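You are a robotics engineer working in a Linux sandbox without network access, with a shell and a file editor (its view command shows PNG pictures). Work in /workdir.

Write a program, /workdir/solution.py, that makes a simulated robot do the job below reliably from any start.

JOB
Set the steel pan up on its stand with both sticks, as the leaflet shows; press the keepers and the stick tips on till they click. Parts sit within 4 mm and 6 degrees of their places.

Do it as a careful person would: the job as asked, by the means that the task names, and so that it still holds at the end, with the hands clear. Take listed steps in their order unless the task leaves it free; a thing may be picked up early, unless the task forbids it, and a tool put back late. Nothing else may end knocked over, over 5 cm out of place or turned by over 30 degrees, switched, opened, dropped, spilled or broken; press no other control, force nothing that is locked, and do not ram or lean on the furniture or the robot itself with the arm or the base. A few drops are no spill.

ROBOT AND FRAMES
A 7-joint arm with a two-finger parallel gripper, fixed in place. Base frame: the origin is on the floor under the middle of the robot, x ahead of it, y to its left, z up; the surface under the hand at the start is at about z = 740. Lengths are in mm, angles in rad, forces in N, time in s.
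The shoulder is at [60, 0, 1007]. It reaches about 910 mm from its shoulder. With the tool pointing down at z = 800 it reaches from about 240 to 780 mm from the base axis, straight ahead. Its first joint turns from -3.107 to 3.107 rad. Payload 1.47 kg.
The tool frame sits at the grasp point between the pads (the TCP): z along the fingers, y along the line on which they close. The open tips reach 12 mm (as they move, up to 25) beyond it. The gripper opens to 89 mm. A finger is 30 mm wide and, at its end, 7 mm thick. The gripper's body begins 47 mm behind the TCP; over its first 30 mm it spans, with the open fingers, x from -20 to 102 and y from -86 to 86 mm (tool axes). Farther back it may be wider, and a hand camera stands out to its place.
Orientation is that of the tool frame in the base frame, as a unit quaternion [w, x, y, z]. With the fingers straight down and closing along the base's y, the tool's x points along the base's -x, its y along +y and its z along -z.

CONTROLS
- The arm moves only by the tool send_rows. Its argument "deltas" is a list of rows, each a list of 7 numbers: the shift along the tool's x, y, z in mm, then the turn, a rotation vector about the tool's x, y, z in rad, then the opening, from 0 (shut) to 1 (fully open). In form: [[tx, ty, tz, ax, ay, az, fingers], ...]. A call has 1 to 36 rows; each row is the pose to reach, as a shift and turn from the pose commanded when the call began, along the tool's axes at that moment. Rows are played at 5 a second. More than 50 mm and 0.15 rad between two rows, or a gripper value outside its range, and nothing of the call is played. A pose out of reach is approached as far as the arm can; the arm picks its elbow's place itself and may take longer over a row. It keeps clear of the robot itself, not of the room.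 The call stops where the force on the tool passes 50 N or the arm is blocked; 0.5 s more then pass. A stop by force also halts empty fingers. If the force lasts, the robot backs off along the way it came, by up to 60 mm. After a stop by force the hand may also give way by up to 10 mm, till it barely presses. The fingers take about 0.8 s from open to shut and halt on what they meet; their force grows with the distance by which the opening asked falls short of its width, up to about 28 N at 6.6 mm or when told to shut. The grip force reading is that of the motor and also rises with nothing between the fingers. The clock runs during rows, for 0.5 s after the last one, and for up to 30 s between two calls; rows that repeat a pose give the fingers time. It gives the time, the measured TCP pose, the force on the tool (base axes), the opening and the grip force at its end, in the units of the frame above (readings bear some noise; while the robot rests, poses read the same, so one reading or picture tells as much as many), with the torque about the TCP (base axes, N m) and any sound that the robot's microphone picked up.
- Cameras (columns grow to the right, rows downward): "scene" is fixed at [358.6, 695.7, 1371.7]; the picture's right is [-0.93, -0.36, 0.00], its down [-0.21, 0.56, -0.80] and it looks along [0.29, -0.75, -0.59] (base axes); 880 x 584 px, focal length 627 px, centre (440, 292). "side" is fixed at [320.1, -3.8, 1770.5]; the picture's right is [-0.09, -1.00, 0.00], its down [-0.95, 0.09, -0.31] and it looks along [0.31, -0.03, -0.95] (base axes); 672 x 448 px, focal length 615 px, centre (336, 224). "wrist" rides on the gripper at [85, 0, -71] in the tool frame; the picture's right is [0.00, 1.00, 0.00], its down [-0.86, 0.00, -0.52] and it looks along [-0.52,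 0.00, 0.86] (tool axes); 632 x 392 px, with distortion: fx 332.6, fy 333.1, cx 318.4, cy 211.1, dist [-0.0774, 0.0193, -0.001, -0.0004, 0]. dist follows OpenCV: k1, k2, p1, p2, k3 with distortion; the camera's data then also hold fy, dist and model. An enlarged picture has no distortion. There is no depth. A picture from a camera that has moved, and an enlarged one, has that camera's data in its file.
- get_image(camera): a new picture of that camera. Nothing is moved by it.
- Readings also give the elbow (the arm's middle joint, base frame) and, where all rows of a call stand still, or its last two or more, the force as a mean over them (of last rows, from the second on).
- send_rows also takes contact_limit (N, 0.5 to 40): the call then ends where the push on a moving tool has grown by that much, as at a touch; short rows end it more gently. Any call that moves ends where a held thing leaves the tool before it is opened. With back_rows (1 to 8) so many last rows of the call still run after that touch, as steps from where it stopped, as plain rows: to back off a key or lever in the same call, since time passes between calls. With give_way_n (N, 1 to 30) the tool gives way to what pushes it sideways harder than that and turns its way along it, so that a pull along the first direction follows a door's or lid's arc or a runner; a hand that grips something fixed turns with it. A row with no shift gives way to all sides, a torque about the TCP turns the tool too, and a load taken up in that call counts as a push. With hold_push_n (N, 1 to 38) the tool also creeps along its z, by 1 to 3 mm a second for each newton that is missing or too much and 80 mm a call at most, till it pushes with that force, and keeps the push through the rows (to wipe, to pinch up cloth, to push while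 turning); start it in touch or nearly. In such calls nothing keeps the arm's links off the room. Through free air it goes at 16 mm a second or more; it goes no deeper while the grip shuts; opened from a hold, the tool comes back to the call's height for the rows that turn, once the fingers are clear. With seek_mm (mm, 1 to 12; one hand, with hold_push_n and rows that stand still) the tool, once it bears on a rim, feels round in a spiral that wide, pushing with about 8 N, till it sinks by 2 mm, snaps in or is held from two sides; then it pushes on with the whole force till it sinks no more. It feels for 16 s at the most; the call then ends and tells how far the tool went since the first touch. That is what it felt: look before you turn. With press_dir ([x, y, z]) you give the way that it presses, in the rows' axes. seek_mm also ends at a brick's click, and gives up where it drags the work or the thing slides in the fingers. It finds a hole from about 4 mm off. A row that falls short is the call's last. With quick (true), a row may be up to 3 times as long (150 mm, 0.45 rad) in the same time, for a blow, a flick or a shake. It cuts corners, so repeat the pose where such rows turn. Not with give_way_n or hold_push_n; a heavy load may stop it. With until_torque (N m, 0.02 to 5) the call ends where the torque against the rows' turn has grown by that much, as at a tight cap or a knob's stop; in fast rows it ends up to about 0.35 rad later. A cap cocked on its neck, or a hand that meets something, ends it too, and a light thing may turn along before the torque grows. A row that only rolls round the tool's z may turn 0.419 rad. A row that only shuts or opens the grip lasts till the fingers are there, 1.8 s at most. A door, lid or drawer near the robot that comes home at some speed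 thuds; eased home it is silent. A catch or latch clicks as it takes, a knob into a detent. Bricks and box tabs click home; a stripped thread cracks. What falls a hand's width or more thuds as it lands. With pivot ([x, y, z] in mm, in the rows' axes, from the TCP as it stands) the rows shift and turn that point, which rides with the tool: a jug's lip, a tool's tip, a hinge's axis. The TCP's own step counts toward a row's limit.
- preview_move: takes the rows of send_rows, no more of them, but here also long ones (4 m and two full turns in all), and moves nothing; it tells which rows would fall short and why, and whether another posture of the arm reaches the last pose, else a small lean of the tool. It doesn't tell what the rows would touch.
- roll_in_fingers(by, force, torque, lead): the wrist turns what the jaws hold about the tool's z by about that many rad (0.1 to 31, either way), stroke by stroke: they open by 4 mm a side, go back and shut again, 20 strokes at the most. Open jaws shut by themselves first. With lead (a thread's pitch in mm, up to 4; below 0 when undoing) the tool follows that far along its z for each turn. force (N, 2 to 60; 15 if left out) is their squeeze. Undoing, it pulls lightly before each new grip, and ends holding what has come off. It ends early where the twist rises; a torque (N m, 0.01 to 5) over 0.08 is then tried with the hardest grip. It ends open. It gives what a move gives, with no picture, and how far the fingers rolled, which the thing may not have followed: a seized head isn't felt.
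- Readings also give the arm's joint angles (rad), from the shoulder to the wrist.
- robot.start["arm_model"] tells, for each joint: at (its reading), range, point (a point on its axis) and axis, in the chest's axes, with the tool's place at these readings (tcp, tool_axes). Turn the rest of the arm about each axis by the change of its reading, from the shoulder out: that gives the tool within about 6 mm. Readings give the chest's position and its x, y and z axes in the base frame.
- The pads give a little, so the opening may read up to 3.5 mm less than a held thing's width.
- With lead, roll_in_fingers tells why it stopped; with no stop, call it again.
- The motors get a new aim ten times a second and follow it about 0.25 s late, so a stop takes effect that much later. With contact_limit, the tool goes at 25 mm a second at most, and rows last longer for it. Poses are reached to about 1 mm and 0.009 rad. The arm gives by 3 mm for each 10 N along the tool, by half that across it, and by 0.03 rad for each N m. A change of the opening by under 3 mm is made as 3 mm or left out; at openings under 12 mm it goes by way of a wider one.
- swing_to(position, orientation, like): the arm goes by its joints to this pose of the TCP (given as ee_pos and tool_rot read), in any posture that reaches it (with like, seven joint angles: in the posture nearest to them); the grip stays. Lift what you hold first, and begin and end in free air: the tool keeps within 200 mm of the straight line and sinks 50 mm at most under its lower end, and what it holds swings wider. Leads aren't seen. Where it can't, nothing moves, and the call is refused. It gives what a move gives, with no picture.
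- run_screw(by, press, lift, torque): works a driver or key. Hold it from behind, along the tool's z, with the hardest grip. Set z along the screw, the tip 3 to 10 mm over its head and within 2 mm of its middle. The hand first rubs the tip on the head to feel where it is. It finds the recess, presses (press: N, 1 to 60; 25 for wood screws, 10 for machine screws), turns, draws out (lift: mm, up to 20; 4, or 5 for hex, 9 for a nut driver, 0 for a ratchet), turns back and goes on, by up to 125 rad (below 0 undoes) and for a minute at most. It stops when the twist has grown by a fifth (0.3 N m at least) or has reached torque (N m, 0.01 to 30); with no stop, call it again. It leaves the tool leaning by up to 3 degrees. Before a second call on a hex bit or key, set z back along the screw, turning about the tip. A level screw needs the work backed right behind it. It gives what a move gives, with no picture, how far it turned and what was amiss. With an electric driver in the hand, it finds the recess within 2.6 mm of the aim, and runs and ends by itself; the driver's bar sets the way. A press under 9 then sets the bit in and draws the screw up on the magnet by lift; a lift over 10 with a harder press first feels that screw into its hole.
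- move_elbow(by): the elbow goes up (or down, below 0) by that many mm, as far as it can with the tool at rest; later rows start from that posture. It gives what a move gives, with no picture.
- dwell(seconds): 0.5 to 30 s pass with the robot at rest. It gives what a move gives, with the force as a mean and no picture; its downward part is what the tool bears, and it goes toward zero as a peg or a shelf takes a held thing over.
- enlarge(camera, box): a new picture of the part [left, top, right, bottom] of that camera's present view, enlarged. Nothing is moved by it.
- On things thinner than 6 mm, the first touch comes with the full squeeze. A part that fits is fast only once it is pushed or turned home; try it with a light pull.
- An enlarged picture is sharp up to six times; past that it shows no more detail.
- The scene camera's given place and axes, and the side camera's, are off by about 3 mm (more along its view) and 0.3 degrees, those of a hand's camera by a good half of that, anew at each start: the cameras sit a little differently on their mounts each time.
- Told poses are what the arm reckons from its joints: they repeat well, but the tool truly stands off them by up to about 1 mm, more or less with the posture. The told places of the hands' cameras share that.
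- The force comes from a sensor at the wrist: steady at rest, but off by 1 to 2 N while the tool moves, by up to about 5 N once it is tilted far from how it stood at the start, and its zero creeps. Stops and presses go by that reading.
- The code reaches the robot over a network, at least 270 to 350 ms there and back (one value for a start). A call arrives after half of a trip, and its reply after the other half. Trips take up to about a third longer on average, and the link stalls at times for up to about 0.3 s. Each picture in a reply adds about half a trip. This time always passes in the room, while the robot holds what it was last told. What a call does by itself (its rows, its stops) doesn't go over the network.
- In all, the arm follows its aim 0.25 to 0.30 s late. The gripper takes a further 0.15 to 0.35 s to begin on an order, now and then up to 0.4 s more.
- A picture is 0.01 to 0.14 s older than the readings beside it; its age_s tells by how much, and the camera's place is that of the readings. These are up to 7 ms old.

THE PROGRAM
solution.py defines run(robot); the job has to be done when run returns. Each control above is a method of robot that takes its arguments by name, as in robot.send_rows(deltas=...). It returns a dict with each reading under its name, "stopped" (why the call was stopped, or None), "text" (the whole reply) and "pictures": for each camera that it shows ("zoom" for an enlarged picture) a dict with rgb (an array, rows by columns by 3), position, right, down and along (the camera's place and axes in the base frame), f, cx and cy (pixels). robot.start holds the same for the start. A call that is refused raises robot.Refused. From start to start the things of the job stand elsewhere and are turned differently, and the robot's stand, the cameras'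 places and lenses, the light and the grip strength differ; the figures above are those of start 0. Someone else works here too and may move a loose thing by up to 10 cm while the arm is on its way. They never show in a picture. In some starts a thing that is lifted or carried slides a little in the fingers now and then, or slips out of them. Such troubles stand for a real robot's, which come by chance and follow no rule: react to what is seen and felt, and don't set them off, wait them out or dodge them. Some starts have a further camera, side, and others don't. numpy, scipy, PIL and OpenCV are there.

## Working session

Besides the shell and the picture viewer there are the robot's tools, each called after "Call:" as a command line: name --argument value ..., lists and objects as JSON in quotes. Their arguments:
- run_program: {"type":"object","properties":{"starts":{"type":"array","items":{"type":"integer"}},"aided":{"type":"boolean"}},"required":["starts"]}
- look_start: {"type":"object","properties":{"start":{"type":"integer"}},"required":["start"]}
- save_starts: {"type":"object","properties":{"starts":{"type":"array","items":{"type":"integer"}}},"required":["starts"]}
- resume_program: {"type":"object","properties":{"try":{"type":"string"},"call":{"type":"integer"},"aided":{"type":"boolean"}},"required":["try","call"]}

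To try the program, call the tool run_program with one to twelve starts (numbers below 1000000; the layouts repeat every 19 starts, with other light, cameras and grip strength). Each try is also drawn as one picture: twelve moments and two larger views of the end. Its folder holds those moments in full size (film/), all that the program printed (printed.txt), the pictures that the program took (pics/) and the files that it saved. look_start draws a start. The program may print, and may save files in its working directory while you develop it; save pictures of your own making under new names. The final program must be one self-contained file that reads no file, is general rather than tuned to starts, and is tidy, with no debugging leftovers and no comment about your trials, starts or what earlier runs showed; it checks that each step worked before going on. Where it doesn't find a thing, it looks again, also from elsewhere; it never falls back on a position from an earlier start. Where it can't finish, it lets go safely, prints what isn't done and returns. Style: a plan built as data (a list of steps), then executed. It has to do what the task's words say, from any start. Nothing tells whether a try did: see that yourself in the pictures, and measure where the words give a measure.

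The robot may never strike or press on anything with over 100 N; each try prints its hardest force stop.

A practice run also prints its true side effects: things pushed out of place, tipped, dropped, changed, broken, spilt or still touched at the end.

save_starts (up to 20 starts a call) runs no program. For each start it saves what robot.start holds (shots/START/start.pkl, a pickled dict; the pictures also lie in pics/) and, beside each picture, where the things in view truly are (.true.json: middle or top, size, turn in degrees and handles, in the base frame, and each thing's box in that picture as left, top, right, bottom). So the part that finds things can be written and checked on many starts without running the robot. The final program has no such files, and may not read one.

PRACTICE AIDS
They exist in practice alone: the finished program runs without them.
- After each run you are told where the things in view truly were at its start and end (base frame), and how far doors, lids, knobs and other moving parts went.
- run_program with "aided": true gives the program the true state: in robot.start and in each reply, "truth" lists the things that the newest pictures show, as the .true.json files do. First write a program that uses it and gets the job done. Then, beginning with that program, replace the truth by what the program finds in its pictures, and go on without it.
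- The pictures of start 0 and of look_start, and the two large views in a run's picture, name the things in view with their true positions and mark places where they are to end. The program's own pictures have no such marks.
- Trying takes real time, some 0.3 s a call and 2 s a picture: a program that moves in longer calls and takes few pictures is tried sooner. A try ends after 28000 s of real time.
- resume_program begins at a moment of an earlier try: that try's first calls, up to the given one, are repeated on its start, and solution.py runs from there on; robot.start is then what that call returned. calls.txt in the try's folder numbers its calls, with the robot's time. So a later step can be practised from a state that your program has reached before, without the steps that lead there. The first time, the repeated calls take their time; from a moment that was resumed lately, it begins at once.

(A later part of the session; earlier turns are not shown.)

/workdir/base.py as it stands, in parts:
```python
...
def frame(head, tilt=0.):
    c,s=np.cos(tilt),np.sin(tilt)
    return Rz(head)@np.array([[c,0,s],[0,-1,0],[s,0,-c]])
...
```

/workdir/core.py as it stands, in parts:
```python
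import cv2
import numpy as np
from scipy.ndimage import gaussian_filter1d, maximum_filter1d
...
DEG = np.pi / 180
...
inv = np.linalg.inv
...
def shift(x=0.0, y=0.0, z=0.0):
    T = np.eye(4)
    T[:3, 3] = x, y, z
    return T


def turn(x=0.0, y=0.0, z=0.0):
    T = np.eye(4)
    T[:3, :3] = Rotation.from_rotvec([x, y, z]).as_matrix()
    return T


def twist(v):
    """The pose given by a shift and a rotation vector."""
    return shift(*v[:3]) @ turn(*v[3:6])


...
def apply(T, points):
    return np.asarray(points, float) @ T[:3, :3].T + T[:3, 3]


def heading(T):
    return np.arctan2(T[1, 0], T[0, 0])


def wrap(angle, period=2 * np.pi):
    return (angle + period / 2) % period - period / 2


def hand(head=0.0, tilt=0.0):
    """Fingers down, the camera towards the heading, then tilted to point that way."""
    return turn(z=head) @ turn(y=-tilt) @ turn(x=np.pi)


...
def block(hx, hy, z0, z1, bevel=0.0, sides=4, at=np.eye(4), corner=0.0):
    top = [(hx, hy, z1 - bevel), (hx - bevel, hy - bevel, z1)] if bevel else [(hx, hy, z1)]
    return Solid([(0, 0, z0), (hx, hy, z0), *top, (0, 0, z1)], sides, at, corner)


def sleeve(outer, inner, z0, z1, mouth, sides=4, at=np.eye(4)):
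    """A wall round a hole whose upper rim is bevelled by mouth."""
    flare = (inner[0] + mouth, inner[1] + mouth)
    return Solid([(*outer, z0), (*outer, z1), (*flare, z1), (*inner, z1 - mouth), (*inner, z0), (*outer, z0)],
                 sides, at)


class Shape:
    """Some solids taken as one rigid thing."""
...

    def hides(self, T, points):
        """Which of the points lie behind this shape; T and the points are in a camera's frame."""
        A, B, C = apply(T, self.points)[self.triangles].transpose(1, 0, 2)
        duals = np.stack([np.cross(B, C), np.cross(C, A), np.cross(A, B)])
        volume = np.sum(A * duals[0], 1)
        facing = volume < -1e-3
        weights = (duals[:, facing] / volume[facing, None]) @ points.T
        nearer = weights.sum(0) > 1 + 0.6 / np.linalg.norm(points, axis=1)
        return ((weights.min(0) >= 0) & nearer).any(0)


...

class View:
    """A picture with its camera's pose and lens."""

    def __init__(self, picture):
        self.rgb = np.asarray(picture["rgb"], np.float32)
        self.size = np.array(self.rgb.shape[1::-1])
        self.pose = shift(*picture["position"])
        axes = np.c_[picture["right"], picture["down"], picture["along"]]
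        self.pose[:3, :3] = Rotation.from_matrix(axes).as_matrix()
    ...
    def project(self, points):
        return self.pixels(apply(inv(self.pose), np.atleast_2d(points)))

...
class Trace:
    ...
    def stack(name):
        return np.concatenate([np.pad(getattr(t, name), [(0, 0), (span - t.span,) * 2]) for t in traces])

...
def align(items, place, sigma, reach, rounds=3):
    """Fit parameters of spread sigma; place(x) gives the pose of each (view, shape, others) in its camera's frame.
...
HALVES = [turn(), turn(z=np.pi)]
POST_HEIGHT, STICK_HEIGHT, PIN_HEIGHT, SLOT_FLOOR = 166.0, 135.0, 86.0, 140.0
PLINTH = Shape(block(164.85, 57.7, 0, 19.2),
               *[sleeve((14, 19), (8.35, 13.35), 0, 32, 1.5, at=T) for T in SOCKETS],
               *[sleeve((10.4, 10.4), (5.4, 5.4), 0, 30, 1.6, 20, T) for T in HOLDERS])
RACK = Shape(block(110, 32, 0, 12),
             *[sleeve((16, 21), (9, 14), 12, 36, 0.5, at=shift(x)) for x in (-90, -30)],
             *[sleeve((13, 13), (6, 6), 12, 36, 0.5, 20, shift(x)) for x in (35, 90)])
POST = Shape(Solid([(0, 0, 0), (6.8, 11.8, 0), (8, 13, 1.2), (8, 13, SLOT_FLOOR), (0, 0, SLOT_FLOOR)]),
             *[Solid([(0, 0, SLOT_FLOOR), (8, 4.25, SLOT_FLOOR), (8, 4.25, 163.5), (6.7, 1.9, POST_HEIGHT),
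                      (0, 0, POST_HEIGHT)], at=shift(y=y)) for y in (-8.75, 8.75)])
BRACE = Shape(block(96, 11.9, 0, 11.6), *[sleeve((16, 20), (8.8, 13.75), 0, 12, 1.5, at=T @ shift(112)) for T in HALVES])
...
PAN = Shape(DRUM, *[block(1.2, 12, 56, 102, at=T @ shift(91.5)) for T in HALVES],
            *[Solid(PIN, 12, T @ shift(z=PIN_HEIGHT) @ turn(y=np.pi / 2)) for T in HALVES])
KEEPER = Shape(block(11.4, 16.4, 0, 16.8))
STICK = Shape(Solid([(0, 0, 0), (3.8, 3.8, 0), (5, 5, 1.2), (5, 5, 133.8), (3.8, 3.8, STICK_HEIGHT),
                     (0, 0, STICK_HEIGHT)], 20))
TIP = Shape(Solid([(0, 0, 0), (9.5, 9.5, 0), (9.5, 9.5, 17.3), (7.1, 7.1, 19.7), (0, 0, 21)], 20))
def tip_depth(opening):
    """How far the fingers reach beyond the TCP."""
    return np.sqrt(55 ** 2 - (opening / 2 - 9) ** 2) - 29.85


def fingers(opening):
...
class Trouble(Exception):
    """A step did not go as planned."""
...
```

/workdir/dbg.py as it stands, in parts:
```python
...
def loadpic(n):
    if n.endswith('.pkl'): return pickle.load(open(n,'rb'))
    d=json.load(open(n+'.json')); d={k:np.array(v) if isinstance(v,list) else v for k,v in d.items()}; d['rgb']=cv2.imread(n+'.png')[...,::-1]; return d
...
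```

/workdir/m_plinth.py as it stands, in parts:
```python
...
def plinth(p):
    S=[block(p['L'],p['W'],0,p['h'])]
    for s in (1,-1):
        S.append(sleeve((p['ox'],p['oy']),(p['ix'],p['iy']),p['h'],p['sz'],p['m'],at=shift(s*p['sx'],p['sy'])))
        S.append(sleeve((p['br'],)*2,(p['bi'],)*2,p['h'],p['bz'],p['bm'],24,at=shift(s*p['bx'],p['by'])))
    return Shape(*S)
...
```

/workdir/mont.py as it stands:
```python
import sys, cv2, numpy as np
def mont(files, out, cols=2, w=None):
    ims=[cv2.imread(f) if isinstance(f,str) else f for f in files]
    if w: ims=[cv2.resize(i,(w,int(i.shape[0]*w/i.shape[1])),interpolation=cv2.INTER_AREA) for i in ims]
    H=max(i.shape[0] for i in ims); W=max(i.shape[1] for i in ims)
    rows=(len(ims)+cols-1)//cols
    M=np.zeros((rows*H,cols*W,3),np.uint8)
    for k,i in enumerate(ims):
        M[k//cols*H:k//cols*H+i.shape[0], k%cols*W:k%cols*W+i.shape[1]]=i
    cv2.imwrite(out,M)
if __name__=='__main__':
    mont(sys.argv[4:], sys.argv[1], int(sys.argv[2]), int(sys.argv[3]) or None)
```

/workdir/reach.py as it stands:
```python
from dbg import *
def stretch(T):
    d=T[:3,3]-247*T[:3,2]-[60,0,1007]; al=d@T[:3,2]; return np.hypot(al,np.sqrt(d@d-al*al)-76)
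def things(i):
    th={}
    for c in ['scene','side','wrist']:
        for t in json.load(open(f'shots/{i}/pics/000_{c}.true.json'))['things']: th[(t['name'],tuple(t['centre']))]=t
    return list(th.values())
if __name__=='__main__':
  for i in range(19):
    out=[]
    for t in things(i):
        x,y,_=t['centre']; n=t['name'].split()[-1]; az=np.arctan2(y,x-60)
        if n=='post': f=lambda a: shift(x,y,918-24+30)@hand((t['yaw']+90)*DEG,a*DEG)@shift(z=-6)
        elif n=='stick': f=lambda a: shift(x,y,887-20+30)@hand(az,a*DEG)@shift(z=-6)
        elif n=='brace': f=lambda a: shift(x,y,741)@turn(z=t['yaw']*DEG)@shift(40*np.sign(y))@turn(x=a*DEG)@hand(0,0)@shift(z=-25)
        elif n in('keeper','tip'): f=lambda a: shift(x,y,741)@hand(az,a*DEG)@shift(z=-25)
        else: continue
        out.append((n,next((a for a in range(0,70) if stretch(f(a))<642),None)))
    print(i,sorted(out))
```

View /workdir/v/a.png

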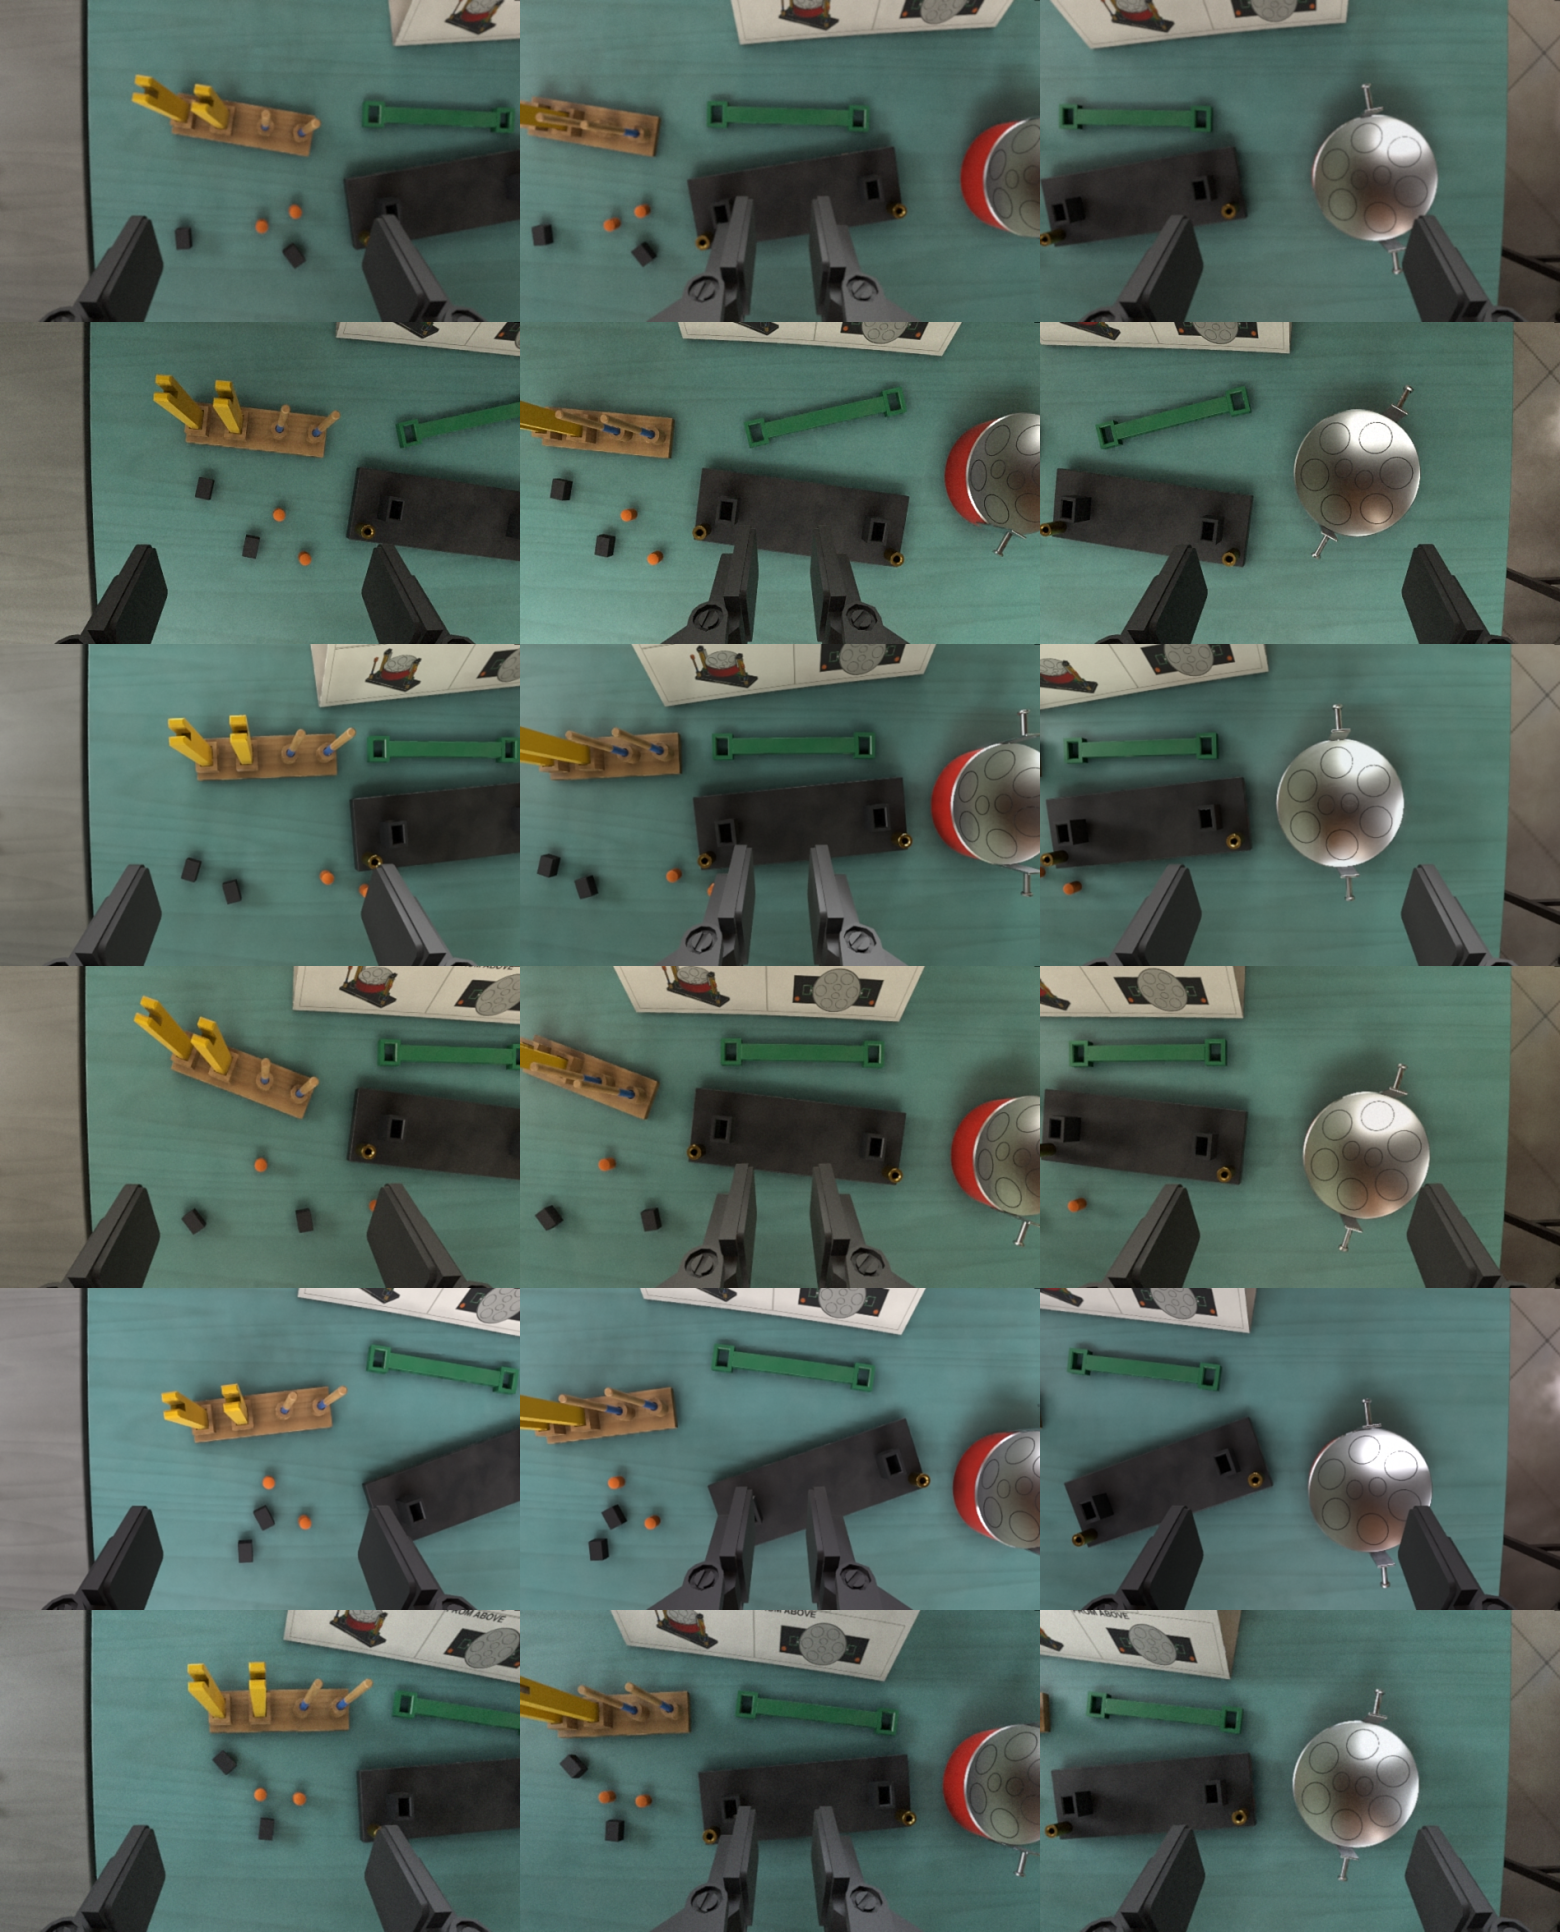

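```bash
cd /workdir && cat > surv.py <<'E'
from dbg import *
from reach import things
SH={'steel pan plinth':PLINTH,'yellow fork post':POST,'pan stick':STICK,'green brace':BRACE,'steel pan':PAN,'black keeper':KEEPER,'orange stick tip':TIP,'post holder':RACK}
def load(s,run='009'):
    S=sorted(pickle.load(open(f'runs/{run}_start{s}/survey.pkl','rb')),key=lambda d:-d['tool'][1,3])
    th={}
    for d in S:
        for t in d['truth']: th[t['name'],tuple(t['centre'])]=t
    T=[(t['name'],shift(*t['centre'][:2],t['foot_top_z'][0])@turn(z=t['yaw']*DEG)) for t in th.values()]
    return S,T,th
def sil(v,shape,T):
    m=np.zeros(v.size[::-1],np.uint8)
    for q in v.project(apply(T,shape.points))[shape.quads]: cv2.fillConvexPoly(m,np.rint(q*16).astype(np.int32),1,8,4)
    return m
E
python3 - <<'E'
from surv import *
import collections
C=collections.defaultdict(list)
for s in range(20,32):
    S,T,th=load(s)
    if s==20: print([t for t in th.values() if t['name'] in('leaflet','post holder')])
    for d in S:
        v=View(d['pic']); L=np.log(cv2.blur(v.rgb,(3,3))+6); f=np.dstack([L[...,0]-L[...,1],L[...,2]-L[...,1],L.max(2)])
        teal=(f[...,0]<-.12)&(f[...,1]>-.3); ref=np.median(f[teal],0); f=f-ref
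        M=[(n,sil(v,SH[n],P)) for n,P in T if n in SH]+[('f',cv2.dilate(sil(v,fingers(d['width']),d['tool']),np.ones((9,9))))]
        tot=sum(m for n,m in M)
        for n,m in M:
            k=cv2.erode(((m>0)&(tot==1)).astype(np.uint8),np.ones((4,4)))>0; k[300:]=0
            C[n].append(f[k])
        k=(cv2.dilate(tot,np.ones((15,15)))>0)&(cv2.dilate(tot,np.ones((6,6)))==0); k[260:]=0; C['near'].append(f[k]); C['ref'].append(ref[None])
for n,c in C.items(): print(n,np.percentile(np.concatenate(c),[2,15,50,85,98],axis=0).T.round(2).tolist())
E
```

```text
[{'name': 'post holder', 'centre': [695.0, 310.0, 758.0], 'size': [220.0, 64.0, 36.0], 'yaw': -100.0, 'tilt': 0, 'foot_top_z': [740.0, 776.0]}, {'name': 'leaflet', 'centre': [937.0, -134.0, 873.0], 'size': [420.0, 193.0, 265.0], 'yaw': -85.0, 'tilt': 0, 'foot_top_z': [740.0, 1005.0]}]
steel pan plinth [[0.24, 0.32, 0.34, 0.36, 0.48], [-0.42, -0.0, 0.02, 0.04, 0.07], [-2.15, -1.19, -0.96, -0.8, -0.57]]
yellow fork post [[0.3, 0.51, 0.57, 0.61, 0.67], [-2.15, -1.64, -1.32, -0.88, -0.28], [-0.55, -0.1, 0.19, 0.54, 0.64]]
pan stick [[0.26, 0.47, 0.54, 0.57, 0.59], [-0.44, -0.39, -0.34, -0.24, -0.13], [-0.29, -0.05, 0.25, 0.37, 0.44]]
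green brace [[-0.51, -0.44, -0.36, -0.25, -0.11], [-0.37, -0.35, -0.31, -0.24, -0.09], [-0.93, -0.31, -0.18, -0.11, -0.0]]
steel pan [[0.26, 0.29, 0.32, 0.5, 1.6], [-0.16, -0.11, -0.03, 0.05, 0.1], [-0.67, -0.45, -0.11, 0.4, 0.79]]
black keeper [[0.04, 0.21, 0.32, 0.34, 0.36], [-0.08, -0.0, 0.04, 0.06, 0.07], [-1.87, -1.28, -0.83, -0.63, -0.22]]
orange stick tip [[0.31, 0.79, 0.93, 0.97, 0.99], [-0.88, -0.8, -0.72, -0.46, -0.09], [-0.59, -0.23, 0.35, 0.5, 0.56]]
post holder [[0.34, 0.55, 0.59, 0.61, 0.64], [-0.47, -0.39, -0.36, -0.3, -0.15], [-0.57, -0.17, 0.04, 0.17, 0.27]]
f [[-0.02, 0.02, 0.29, 0.32, 0.35], [-0.04, -0.01, 0.02, 0.05, 0.08], [-1.33, -1.0, -0.56, -0.1, 0.12]]
near [[-0.06, -0.02, 0.01, 0.07, 0.14], [-0.06, -0.02, -0.0, 0.01, 0.02], [-0.89, -0.57, -0.24, -0.02, 0.17]]
ref [[-0.33, -0.33, -0.31, -0.28, -0.26], [-0.13, -0.12, -0.09, -0.05, -0.01], [4.67, 4.72, 4.77, 4.83, 4.91]]
```

```bash
cd /workdir && cat >> src/30_parts.py <<'E'


def knuckles(opening):
    return [block(16, opening / 2 + 24, -28, tip_depth(opening) - 38), block(20, max(55, opening / 2 + 42), -77, -28)]


HAND_BODY = [block(38, 55, -150, -77), block(50, 50, -290, -150), block(12, 25, -125, -77, at=shift(-50)),
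             block(46, 46, -104, -62, at=shift(66))]
E
cat src/[1-4]*.py > core.py; python3 - <<'E'
from dbg import *
ims=[]
def wire(pic,tool,w):
    v=View(pic); im=np.clip(v.rgb[...,::-1]*1.5,0,255).astype(np.uint8).copy()
    for s in [*knuckles(w),*HAND_BODY]:
        p=v.project(apply(tool,s.points))
        for a,b in s.edges[:,:2]:
            if min(a,b)>=4 and max(a,b)<12: cv2.line(im,tuple(np.rint(p[a]).astype(int)),tuple(np.rint(p[b]).astype(int)),(0,255,255),1)
    return im
for n,w in (('004_start0/gall',0),('004_start0/hall',0),('004_start0/pres',25),('006_start0/helds',4)):
    d=loadpic(f'runs/{n}.pkl'); T=np.eye(4); T[:3,:3]=d['R']; T[:3,3]=d['p']; ims.append(wire(d,T,w))
mont(ims,'v/a.png',2)
E
```

```text
(no output)
```

View /workdir/v/a.png

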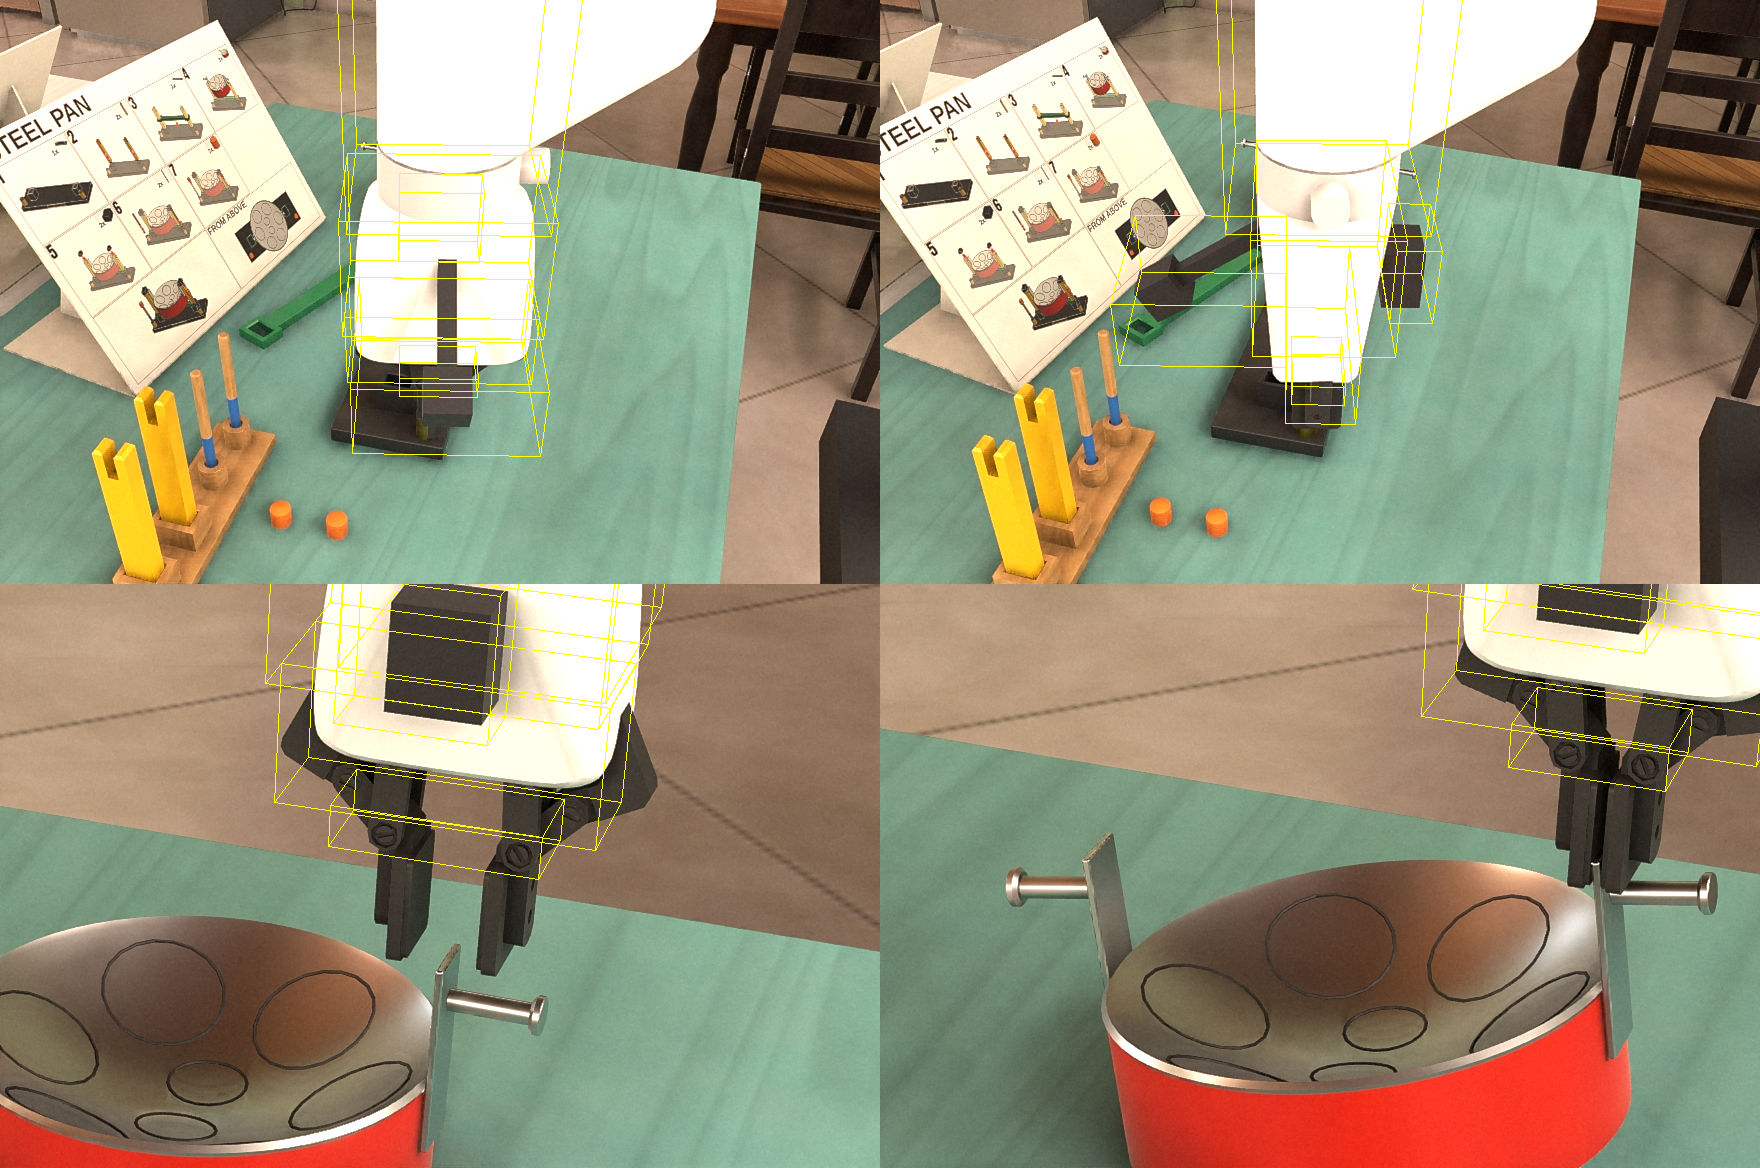

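```bash
cd /workdir && python3 - <<'E'
s=open('src/30_parts.py').read()
s=s[:s.index('def knuckles')]
s+='''def knuckles(opening):
    return [block(14, opening / 2 + 23, -24, tip_depth(opening) - 38), block(14, min(86, opening / 2 + 48), -55, -24)]


HAND_BODY = [block(25, 54, -77, -47), block(38, 55, -150, -77), block(45, 45, -290, -150),
             block(12, 22, -125, -77, at=shift(-50)), block(34, 20, -104, -62, at=shift(74))]


@dataclass(eq=False)
class Kind:
    """A sort of thing: its looks, and the ways to hold it."""
    name: str
    shape: Shape
    colours: tuple
    turns: list                  # turns about its upright that leave it the same
    width: float = 0.0           # between the pads
    grips: list = ()             # tool poses in its own frame
    mark: tuple = ()             # points and their colours, which tell how it is turned


ALL_ROUND = [turn(z=a * DEG) for a in range(0, 360, 15)]
METAL = ("grey", "black", "wood", "red")
PLINTH_KIND = Kind("plinth", PLINTH, ("black",), HALVES,
                   mark=(np.concatenate([s.points[20:60] for s in PLINTH.solids[3:]]), ("wood", "yellow", "orange")))
RACK_KIND = Kind("rack", RACK, ("wood", "yellow", "blue"), HALVES)
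POST_KIND = Kind("fork post", POST, ("yellow",), HALVES, 16,
                 [shift(z=148) @ hand(np.pi / 2, tilt * DEG) @ shift(z=-6) for tilt in range(0, 50, 7)])
BRACE_KIND = Kind("brace", BRACE, ("green",), HALVES, 24, [shift(25, 0, 30.5) @ hand(0, 27 * DEG)])
PAN_KIND = Kind("pan", PAN, METAL, HALVES, 2.4, [shift(-91.5, 20.7, 84.8) @ hand(-np.pi / 2)],
                (np.array([[x * side, 0, PIN_HEIGHT] for x in range(98, 127, 2) for side in (1, -1)]), METAL))
KEEPER_KIND = Kind("keeper", KEEPER, ("black",), HALVES, 33, [shift(z=27.5) @ hand()])
STICK_KIND = Kind("stick", STICK, ("wood", "blue"), ALL_ROUND, 10,
                  [shift(z=119) @ hand(0, tilt * DEG) @ shift(z=-6) for tilt in (0, 8, 16, 24)])
TIP_KIND = Kind("stick tip", TIP, ("orange",), ALL_ROUND, 19, [shift(z=28) @ hand()])


@dataclass(eq=False)
class Thing:
    kind: Kind
    pose: np.ndarray
    seat: np.ndarray = None      # its place on the plinth, once it is mounted
'''
s=s.replace('''RACK = Shape(block(110, 32, 0, 12),
             *[sleeve((16, 21), (9, 14), 12, 36, 0.5, at=shift(x)) for x in (-90, -30)],
             *[sleeve((13, 13), (6, 6), 12, 36, 0.5, 20, shift(x)) for x in (35, 90)])
''','''RACK = Shape(block(110, 32, 0, 12))
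''')
open('src/30_parts.py','w').write(s)
s=open('src/10_geom.py').read()
s=s.replace("import cv2\n","from dataclasses import dataclass\nfrom functools import cached_property\n\nimport cv2\n")
s=s.replace('''    def hides(self''','''    @cached_property
    def skin(self):
        """Points all over the surface, and the same points a little inside it."""
        spacing = np.clip(np.ptp(self.points, axis=0).max() / 12, 3, 7)
        points, normals = [], []
        for (a, b, c, d), normal in zip(self.points[self.quads], self.normals):
            counts = [int(max(np.linalg.norm(p), np.linalg.norm(q)) / spacing) + 2
                      for p, q in ((b - a, c - d), (d - a, c - b))]
            u, v = [g.reshape(-1, 1) for g in np.meshgrid(*[np.linspace(0, 1, n) for n in counts])]
            points.append((a + (b - a) * u) * (1 - v) + (d + (c - d) * u) * v)
            normals.append(np.tile(normal, (len(u), 1)))
        points, normals = np.concatenate(points), np.concatenate(normals)
        keep = np.unique(np.floor(points / spacing * 1.3), axis=0, return_index=True)[1]
        return points[keep], points[keep] - 1.5 * normals[keep]

    def hides(self''')
s=s[:s.index('class View:')]+'''TINTS = {"table": (0.0, 0.0), "grey": (0.32, 0.02), "wood": (0.57, -0.36), "yellow": (0.57, -1.0),
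         "green": (-0.33, -0.3), "orange": (0.95, -0.68), "red": (1.25, -0.05), "blue": (-0.4, 0.45)}
COLOURS = [*TINTS, "black", "unseen"]


def codes(colours):
    return [COLOURS.index(colour) for colour in colours]


'''+s[s.index('class View:'):]
s+='''
    @cached_property
    def labels(self):
        """The colour of each pixel, judged against the table's so that the light doesn't matter."""
        light = np.log(cv2.blur(self.rgb, (3, 3)) + 6)
        tint = np.dstack([light[..., 0] - light[..., 1], light[..., 2] - light[..., 1], light.max(2)])
        teal = (tint[..., 0] < -0.14) & (tint[..., 1] > -0.28)
        tint -= np.median(tint[teal], 0) if teal.any() else 0
        labels = np.argmin([np.hypot(tint[..., 0] - a, tint[..., 1] - b) for a, b in TINTS.values()], 0)
        labels[(labels == COLOURS.index("grey")) & (tint[..., 2] < -0.35)] = COLOURS.index("black")
        for shape, T in self.covers:
            labels[self.mask(shape, T, 3)] = COLOURS.index("unseen")
        return labels

    def mask(self, shape, T, grow):
        """The pixels that a shape covers; T is its pose in the camera's frame."""
        mask = np.zeros(self.rgb.shape[:2], np.uint8)
        for quad in self.pixels(apply(T, shape.points))[shape.quads]:
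            cv2.fillConvexPoly(mask, np.rint(quad).astype(np.int32), 1)
        return cv2.dilate(mask, np.ones((2 * grow + 1,) * 2, np.uint8)) > 0

    def labels_at(self, points, labels=None):
        pixels = np.rint(self.project(points)).astype(int)
        seen = self.inside(pixels)
        found = np.full(len(pixels), COLOURS.index("unseen"))
        found[seen] = (self.labels if labels is None else labels)[pixels[seen, 1], pixels[seen, 0]]
        return found
'''
open('src/10_geom.py','w').write(s)
E
cat > src/50_scene.py <<'E'


# ---------------------------------------------------------------- knowing where things are

CELL = 2.5
GRID = np.stack(np.meshgrid(np.arange(250, 950, CELL), np.arange(-620, 620, CELL), indexing="ij"), -1)
RACK_SEATS = {POST_KIND: (-90, -30), STICK_KIND: (35, 90)}
LYING_FLAT = (3, 3, 0.5, 0.002, 0.002, 0.04)
STANDING_LOOSE = (1.2, 1.2, 0.5, 0.012, 0.012, 0.03)


def colour_share(views, points, colours):
    """The share of the points in sight that show one of the colours."""
    found = np.concatenate([view.labels_at(points) for view in views])
    return np.isin(found, codes(colours)).sum() / ((found != COLOURS.index("unseen")).sum() + 2)


def top_view(views, labels, z, colours):
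    """How surely each cell of the grid, taken at height z, shows one of the colours."""
    points = np.c_[GRID.reshape(-1, 2), np.full(GRID.size // 2, z)]
    votes, total = 0.0, 1e-3
    for view, image in zip(views, labels):
        found = view.labels_at(points, image)
        rays = points - view.pose[:3, 3]
        weight = (rays[:, 2] ** 2 / np.sum(rays ** 2, 1)) ** 4 * (found != COLOURS.index("unseen"))
        votes = votes + weight * np.array([np.isin(found, codes(c)) for c in colours])
        total = total + weight
    return (votes / total).reshape(-1, *GRID.shape[:2]).astype(np.float32)


def likely_poses(kind, rest, views, labels, table):
    """Poses on the table, best first, at which the outline of a kind of thing in this resting pose fits its colour."""
    body = kind.shape.solids[0]
    like, bare = top_view(views, labels, table + 0.8 * apply(rest, body.points)[:, 2].max(), [kind.colours, ["table"]])
    radius = np.linalg.norm(apply(rest, kind.shape.points)[:, :2], axis=1).max()
    round_one = kind is PAN_KIND or (len(kind.turns) > 2 and rest[2, 2] > 0.9)
    yaws = np.zeros(1) if round_one else np.arange(0, np.pi, 6 / radius)
    half, scores = int(radius / CELL) + 7, []
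    for yaw in yaws:
        inside = np.zeros((2 * half + 1,) * 2, np.uint8)
        for quad in apply(turn(z=yaw) @ rest, kind.shape.points)[kind.shape.quads][..., 1::-1]:
            cv2.fillConvexPoly(inside, np.rint((quad / CELL + half) * 16).astype(np.int32), 1, shift=4)
        ring = cv2.dilate(inside, np.ones((11, 11), np.uint8)) - cv2.dilate(inside, np.ones((5, 5), np.uint8))
        scores.append(cv2.filter2D(like - bare, -1, inside / inside.sum())
                      + cv2.filter2D(bare, -1, ring / ring.sum()) - 1)
    score, best = np.max(scores, 0), np.argmax(scores, 0)
    for _ in range(4):
        cell = np.unravel_index(score.argmax(), score.shape)
        if score[cell] < 0.15:
            return
        yield shift(*GRID[cell], table) @ turn(z=yaws[best[cell]]) @ rest
        score[np.linalg.norm(GRID - GRID[cell], axis=2) < max(15, 0.3 * radius)] = -1


class Scene:
    """The wrist camera, and the things that it has found."""

    def __init__(self, arm):
        self.arm = arm
        self.error = np.eye(4)
        self.things = []
        self.plinth = None
        self.clutter = np.zeros((0, 3))
        self.table = 740.0

    def look(self):
        view = View(self.arm.robot.get_image(camera="wrist")["pictures"]["wrist"])
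        view.tool, view.opening = self.arm.pose, self.arm.width
        view.mount = self.error @ inv(view.tool) @ view.pose
        view.pose = view.tool @ view.mount
        view.covers = [(Shape(*fingers(view.opening).solids, knuckles(view.opening)[0]), inv(view.mount))]
        return view

    def calibrate(self, views):
        """Find how the camera truly sits on the hand, from the fingers in its pictures."""
        def error(x):
            return views[0].mount @ twist(x) @ inv(views[0].mount)

        for view in views:
            view.covers = []
        x, support, _ = align([(view, fingers(view.opening), ()) for view in views],
                              lambda x: [inv(error(x) @ view.mount) for view in views], [1, 1, 2, .002, .002, .002], 4)
        if support > 0.5:
            self.error = error(x) @ self.error

    def fit(self, thing, views, spread, reach):
        """Fit a thing to the views near its pose; returns the new pose and how well they bear it out, from 0 to 1."""
        start, shape = thing.pose, thing.kind.shape
        spread = np.array(spread, float) * [1, 1, 1, 1, 1, 1 if len(thing.kind.turns) <= 2 else 1e-3]
        items = [(view, shape, [(other.kind.shape, inv(view.pose) @ other.pose)
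                                for other in self.things if other is not thing]) for view in views]
        x, support, amount = align(items, lambda x: [inv(view.pose) @ start @ twist(x) for view in views], spread, reach)
        return start @ twist(x), support * min(1.0, amount / 6)

    def shows(self, thing, views):
        """The share of a thing's visible surface that has its colour in the views."""
        found = []
        for view in views:
            points = apply(thing.pose, thing.kind.shape.skin[1])
            points = points[::1 + len(points) // 300]
            for other in self.things:
                if other is not thing:
                    points = points[~other.kind.shape.hides(inv(view.pose) @ other.pose, apply(inv(view.pose), points))]
            found.append(view.labels_at(points))
        found = np.concatenate(found)
        return np.isin(found, codes(thing.kind.colours)).sum() / ((found != COLOURS.index("unseen")).sum() + 2)

    def locate(self, thing, views, spread, reach):
        """Bring a thing's pose up to date if the views show it near there, and tell whether they do."""
        before = thing.pose
        thing.pose, support = self.fit(thing, views, spread, reach)
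        if support < 0.55 or self.shows(thing, views) < 0.55:
            thing.pose = before
            return False
        if thing is self.plinth:
            for part in self.mounted():
                part.pose = thing.pose @ inv(before) @ part.pose
        return True

    def mounted(self, kind=None):
        return [t for t in self.things if t.seat is not None and kind in (None, t.kind)]

    def loose(self, kind):
        return [t for t in self.things if t.seat is None and t.kind is kind]

    def unexplained(self, views, skip=()):
        """The views' colour labels, with all known things blanked."""
        images = [view.labels.copy() for view in views]
        for view, image in zip(views, images):
            for thing in self.things:
                if thing not in skip:
                    image[view.mask(thing.kind.shape, inv(view.pose) @ thing.pose, 2)] = COLOURS.index("unseen")
        return images

    def search(self, kind, views, count, rest=np.eye(4)):
        """Add things of a kind that rest on the table, till there are so many."""
        if sum(t.kind is kind for t in self.things) >= count:
            return
        for pose in likely_poses(kind, rest, views, self.unexplained(views), self.table):
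            thing = Thing(kind, pose)
            if kind.mark:
                points, colours = kind.mark
                turns = [turn(z=a * DEG) for a in range(0, 180, 2)] if kind is PAN_KIND else HALVES
                thing.pose = max((pose @ T for T in turns), key=lambda T: colour_share(views, apply(T, points), colours))
            big = kind in (PLINTH_KIND, PAN_KIND)
            spread = (4, 4, 3 if big else 0.7, 0.002, 0.002, 0.04 if np.ptp(kind.shape.points) > 100 else 0.2)
            if self.locate(thing, views, spread, 9):
                self.things.append(thing)
                if sum(t.kind is kind for t in self.things) >= count:
                    return

    def search_rack(self, rack, views):
        """Add the posts and sticks that stand in the rack, whichever way round it is."""
        options = []
        for half in HALVES:
            found = [Thing(kind, rack.pose @ half @ shift(x, 0, 12)) for kind, seats in RACK_SEATS.items() for x in seats]
            options.append([t for t in found if self.locate(t, views, STANDING_LOOSE, 4)])
        self.things += max(options, key=len)

    def map_clutter(self, views):
        """Take whatever is neither table nor a known thing for a steep heap to keep away from."""
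        images = [view.labels.copy() for view in views]
        for image, blanked in zip(images, self.unexplained(views)):
            image[image != blanked] = COLOURS.index("table")
        bare, other = top_view(views, images, self.table, [["table"], COLOURS[1:-1]])
        height = 1.5 * CELL * cv2.distanceTransform((bare < 0.05).astype(np.uint8), cv2.DIST_L2, 5)
        keep = (height > 10) & (height < 260) & cv2.dilate((other > 0.95).astype(np.uint8), np.ones((41, 41))).astype(bool)
        keep[np.arange(len(keep)) % 4 > 0] = keep[:, np.arange(keep.shape[1]) % 4 > 0] = False
        self.clutter = np.c_[GRID[keep], self.table + height[keep]]

    def survey(self, views):
        """Find all things anew."""
        self.things = []
        self.search(PLINTH_KIND, views, 1)
        if not self.things:
            raise Trouble("the plinth is not in sight")
        self.plinth = self.things[0]
        self.table = self.plinth.pose[2, 3]
        self.search(RACK_KIND, views, 1)
        for rack in self.loose(RACK_KIND):
            self.search_rack(rack, views)
        for kind, count in ((PAN_KIND, 1), (BRACE_KIND, 1), (KEEPER_KIND, 2), (TIP_KIND, 2)):
            self.search(kind, views, count)
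        self.map_clutter(views)

    def obstacles(self, *skip):
        points = [apply(t.pose, t.kind.shape.skin[0]) for t in self.things if t not in skip]
        return np.concatenate([self.clutter, *points])
E
cat src/[1-5]*.py > core.py; cat > t_det.py <<'E'
from surv import *
import core,time,sys
NM={'plinth':'steel pan plinth','fork post':'yellow fork post','stick':'pan stick','brace':'green brace','pan':'steel pan','keeper':'black keeper','stick tip':'orange stick tip','rack':'post holder'}
class FA:
    def __init__(s): s.robot=s
    def get_image(s,camera): return {'pictures':{'wrist':s.d['pic']}}
    def set(s,d): s.d=d; s.pose=d['tool']; s.width=d['width']
def scene(s):
    S,T,th=load(s); a=FA(); sc=Scene(a)
    def V():
        o=[]
        for d in S: a.set(d); o.append(sc.look())
        return o
    sc.calibrate(V()); views=V(); sc.survey(views); return sc,views,T
if __name__=='__main__':
  ol=Scene.locate; of=Scene.fit; os_=Scene.shows; L={}
  def fit(s,*a): r=of(s,*a); L['s']=r[1]; L['c']=-1; return r
  def shows(s,*a): r=os_(s,*a); L['c']=r; return r
  def locate(s,t,*a): r=ol(s,t,*a); t.q=(L['s'],L['c']); (r or rej.append('%s %.2f %.2f'%(t.kind.name,*t.q))); return r
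  Scene.fit,Scene.shows,Scene.locate=fit,shows,locate
  for s in map(int,sys.argv[1:]):
    rej=[]; t0=time.time(); sc,views,T=scene(s); out=[]
    for t in sc.things:
        P=min((P for n,P in T if n==NM[t.kind.name]),key=lambda P:np.linalg.norm(P[:2,3]-t.pose[:2,3]))
        e=np.linalg.norm(P[:2,3]-t.pose[:2,3]); ya=wrap(heading(P)-heading(t.pose),2*np.pi if t.kind is PLINTH_KIND else np.pi)/DEG*(len(t.kind.turns)<3)
        out.append('%s %.1f/%.0f(%.2f %.2f)'%(t.kind.name[-4:],e,ya,*t.q))
    print(s,len(sc.things),'%.1fs'%(time.time()-t0),'z%.1f'%sc.table,len(sc.clutter),' '.join(out),'REJ',rej)
E
python3 t_det.py 20 21 22 23 24 25 26 27 28 29 30 31
```

```text
20 12 3.8s z738.0 1076 inth 1.0/-0(0.88 0.93) rack 1.9/-0(0.90 0.96) post 1.4/-1(0.83 0.86) post 1.6/-0(0.82 0.83) tick 1.7/-0(0.92 0.84) tick 1.0/-0(0.91 0.73) pan 2.2/1(0.96 0.98) race 1.8/-0(0.93 0.94) eper 0.9/0(1.00 0.88) eper 0.8/-0(1.00 0.88)  tip 1.3/0(1.00 0.72)  tip 2.2/0(1.00 0.69) REJ ['fork post 0.46 -1.00', 'fork post 0.53 -1.00', 'stick 0.69 0.27', 'stick 0.16 -1.00']
21 12 3.7s z739.0 848 inth 0.8/0(0.85 0.94) rack 1.7/-0(0.88 0.94) post 1.2/-1(0.67 0.89) post 1.2/-1(0.89 0.91) tick 1.5/-0(1.00 0.70) tick 0.3/-0(1.00 0.75) pan 1.0/-0(0.96 0.98) race 0.7/0(0.92 0.97) eper 0.5/-0(1.00 0.87) eper 0.3/-0(1.00 0.90)  tip 0.7/-0(1.00 0.77)  tip 1.4/-0(1.00 0.76) REJ ['fork post 0.35 -1.00', 'fork post 0.29 -1.00', 'stick 0.47 -1.00', 'stick 0.41 -1.00']
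22 12 3.9s z738.0 764 inth 2.2/0(0.91 0.93) rack 2.4/-0(0.92 0.95) post 2.4/-0(0.79 0.88) post 2.0/-1(0.84 0.83) tick 1.9/-0(1.00 0.73) tick 1.9/-0(1.00 0.73) pan 1.2/-0(0.96 0.96) race 1.9/0(0.97 0.98) eper 2.3/-1(1.00 0.90) eper 2.5/-1(1.00 0.87)  tip 1.7/-0(1.00 0.79)  tip 1.4/0(1.00 0.84) REJ ['fork post 0.54 -1.00', 'fork post 0.47 -1.00', 'stick 0.36 -1.00', 'stick 0.59 0.00']
23 12 3.9s z739.0 882 inth 0.9/0(0.84 0.92) rack 1.5/0(0.88 0.94) post 1.0/1(0.70 0.88) post 1.5/-0(0.87 0.82) tick 1.2/0(1.00 0.72) tick 0.2/0(1.00 0.75) pan 0.8/-1(0.98 0.99) race 1.2/-1(0.94 0.92) eper 1.8/-1(1.00 0.83) eper 1.7/-1(1.00 0.90)  tip 1.0/-0(1.00 0.77)  tip 1.7/0(1.00 0.77) REJ ['fork post 0.38 -1.00', 'fork post 0.34 -1.00', 'stick 0.22 -1.00', 'stick 0.40 -1.00']
24 12 3.9s z738.1 968 inth 1.5/0(0.87 0.93) rack 1.8/-0(0.83 0.94) post 1.4/-0(0.69 0.88) post 2.2/-0(0.87 0.88) tick 1.2/-0(1.00 0.73) tick 1.5/-0(0.95 0.78) pan 0.9/-0(0.97 0.99) race 1.9/0(0.94 0.91) eper 1.7/0(1.00 0.89) eper 2.4/-2(1.00 0.88)  tip 1.6/0(1.00 0.77)  tip 1.0/0(1.00 0.68) REJ ['fork post 0.29 -1.00', 'fork post 0.25 -1.00', 'stick 0.43 -1.00', 'stick 0.64 0.01']
25 12 3.9s z737.4 674 inth 1.2/-0(0.87 0.94) rack 1.9/-0(0.93 0.96) post 2.5/-1(0.83 0.87) post 3.0/-0(0.83 0.80) tick 1.7/-0(0.96 0.72) tick 2.2/-0(1.00 0.72) pan 2.5/0(0.96 0.97) race 2.8/-0(0.91 0.95) eper 2.1/-0(1.00 0.92) eper 2.0/-1(1.00 0.90)  tip 2.0/0(1.00 0.77)  tip 2.6/0(1.00 0.73) REJ ['fork post 0.44 -1.00', 'fork post 0.45 -1.00', 'stick 0.42 -1.00', 'stick 0.18 -1.00']
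26 12 3.8s z738.5 1010 inth 1.2/-0(0.90 0.93) rack 1.6/-0(0.91 0.95) post 1.5/-0(0.79 0.87) post 1.9/-0(0.79 0.81) tick 1.2/-0(0.79 0.71) tick 1.5/-0(0.90 0.72) pan 2.1/0(0.98 0.98) race 2.1/-0(0.92 0.95) eper 1.1/0(1.00 0.91) eper 1.5/-0(1.00 0.88)  tip 2.0/0(1.00 0.76)  tip 1.4/0(1.00 0.77) REJ ['fork post 0.38 -1.00', 'fork post 0.49 -1.00', 'stick 0.53 -1.00', 'stick 0.29 -1.00']
27 12 3.8s z738.7 924 inth 1.8/0(0.80 0.92) rack 1.3/1(0.88 0.93) post 1.6/0(0.80 0.84) post 1.2/0(0.80 0.81) tick 1.1/0(0.85 0.78) tick 0.9/0(0.92 0.70) pan 0.3/-0(0.97 0.98) race 2.4/0(0.82 0.95) eper 2.0/1(1.00 0.87) eper 2.1/-1(1.00 0.87)  tip 1.4/0(1.00 0.74)  tip 1.1/-0(0.97 0.73) REJ ['fork post 0.43 -1.00', 'fork post 0.49 -1.00', 'stick 0.38 -1.00', 'stick 0.44 -1.00']
28 12 3.8s z739.1 953 inth 0.9/0(0.86 0.95) rack 0.6/-1(0.86 0.95) post 0.4/-1(0.72 0.89) post 1.4/-0(0.91 0.86) tick 0.8/-0(1.00 0.71) tick 1.3/-0(1.00 0.72) pan 0.8/-0(0.99 0.98) race 0.7/-0(0.96 0.96) eper 1.2/0(1.00 0.91) eper 0.9/-1(1.00 0.88)  tip 1.0/-0(1.00 0.76)  tip 1.2/0(1.00 0.73) REJ ['fork post 0.29 -1.00', 'fork post 0.33 -1.00', 'stick 0.05 -1.00', 'stick 0.62 0.01']
29 12 3.7s z738.9 982 inth 1.0/-0(0.91 0.93) rack 0.8/-0(0.89 0.94) post 0.3/-0(0.73 0.88) post 0.4/-0(0.89 0.88) tick 0.3/-0(1.00 0.69) tick 0.3/-0(1.00 0.79) pan 1.0/0(0.99 0.99) race 0.2/0(0.96 0.99) eper 0.7/-0(1.00 0.88) eper 0.8/0(1.00 0.90)  tip 0.8/-0(0.86 0.81)  tip 0.2/-0(1.00 0.82) REJ ['fork post 0.29 -1.00', 'fork post 0.34 -1.00', 'stick 0.58 0.02', 'stick 0.60 0.02']
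30 12 3.9s z738.9 1152 inth 1.2/0(0.82 0.92) rack 0.8/-0(0.88 0.94) post 1.1/-0(0.72 0.90) post 1.6/-1(0.83 0.90) tick 0.8/-0(0.95 0.74) tick 1.4/-0(1.00 0.77) pan 1.6/-0(0.96 0.99) race 1.2/0(0.95 0.93) eper 1.5/2(1.00 0.93) eper 0.3/0(1.00 0.88)  tip 0.2/-0(1.00 0.75)  tip 0.4/-0(1.00 0.67) REJ ['fork post 0.27 -1.00', 'fork post 0.33 -1.00', 'stick 0.54 -1.00', 'stick 0.65 0.01']
31 12 3.9s z738.4 908 inth 0.7/1(0.89 0.94) rack 0.8/-0(0.93 0.96) post 1.1/-1(0.77 0.89) post 1.3/-1(0.95 0.93) tick 0.6/-0(0.99 0.71) tick 0.8/-0(0.97 0.73) pan 0.5/0(0.96 0.97) race 0.6/0(0.95 0.96) eper 0.8/-1(1.00 0.85) eper 0.8/-0(1.00 0.87)  tip 0.4/-0(1.00 0.85)  tip 0.3/-0(1.00 0.79) REJ ['fork post 0.39 -1.00', 'fork post 0.31 -1.00', 'stick 0.57 0.04', 'stick 0.53 -1.00']
```

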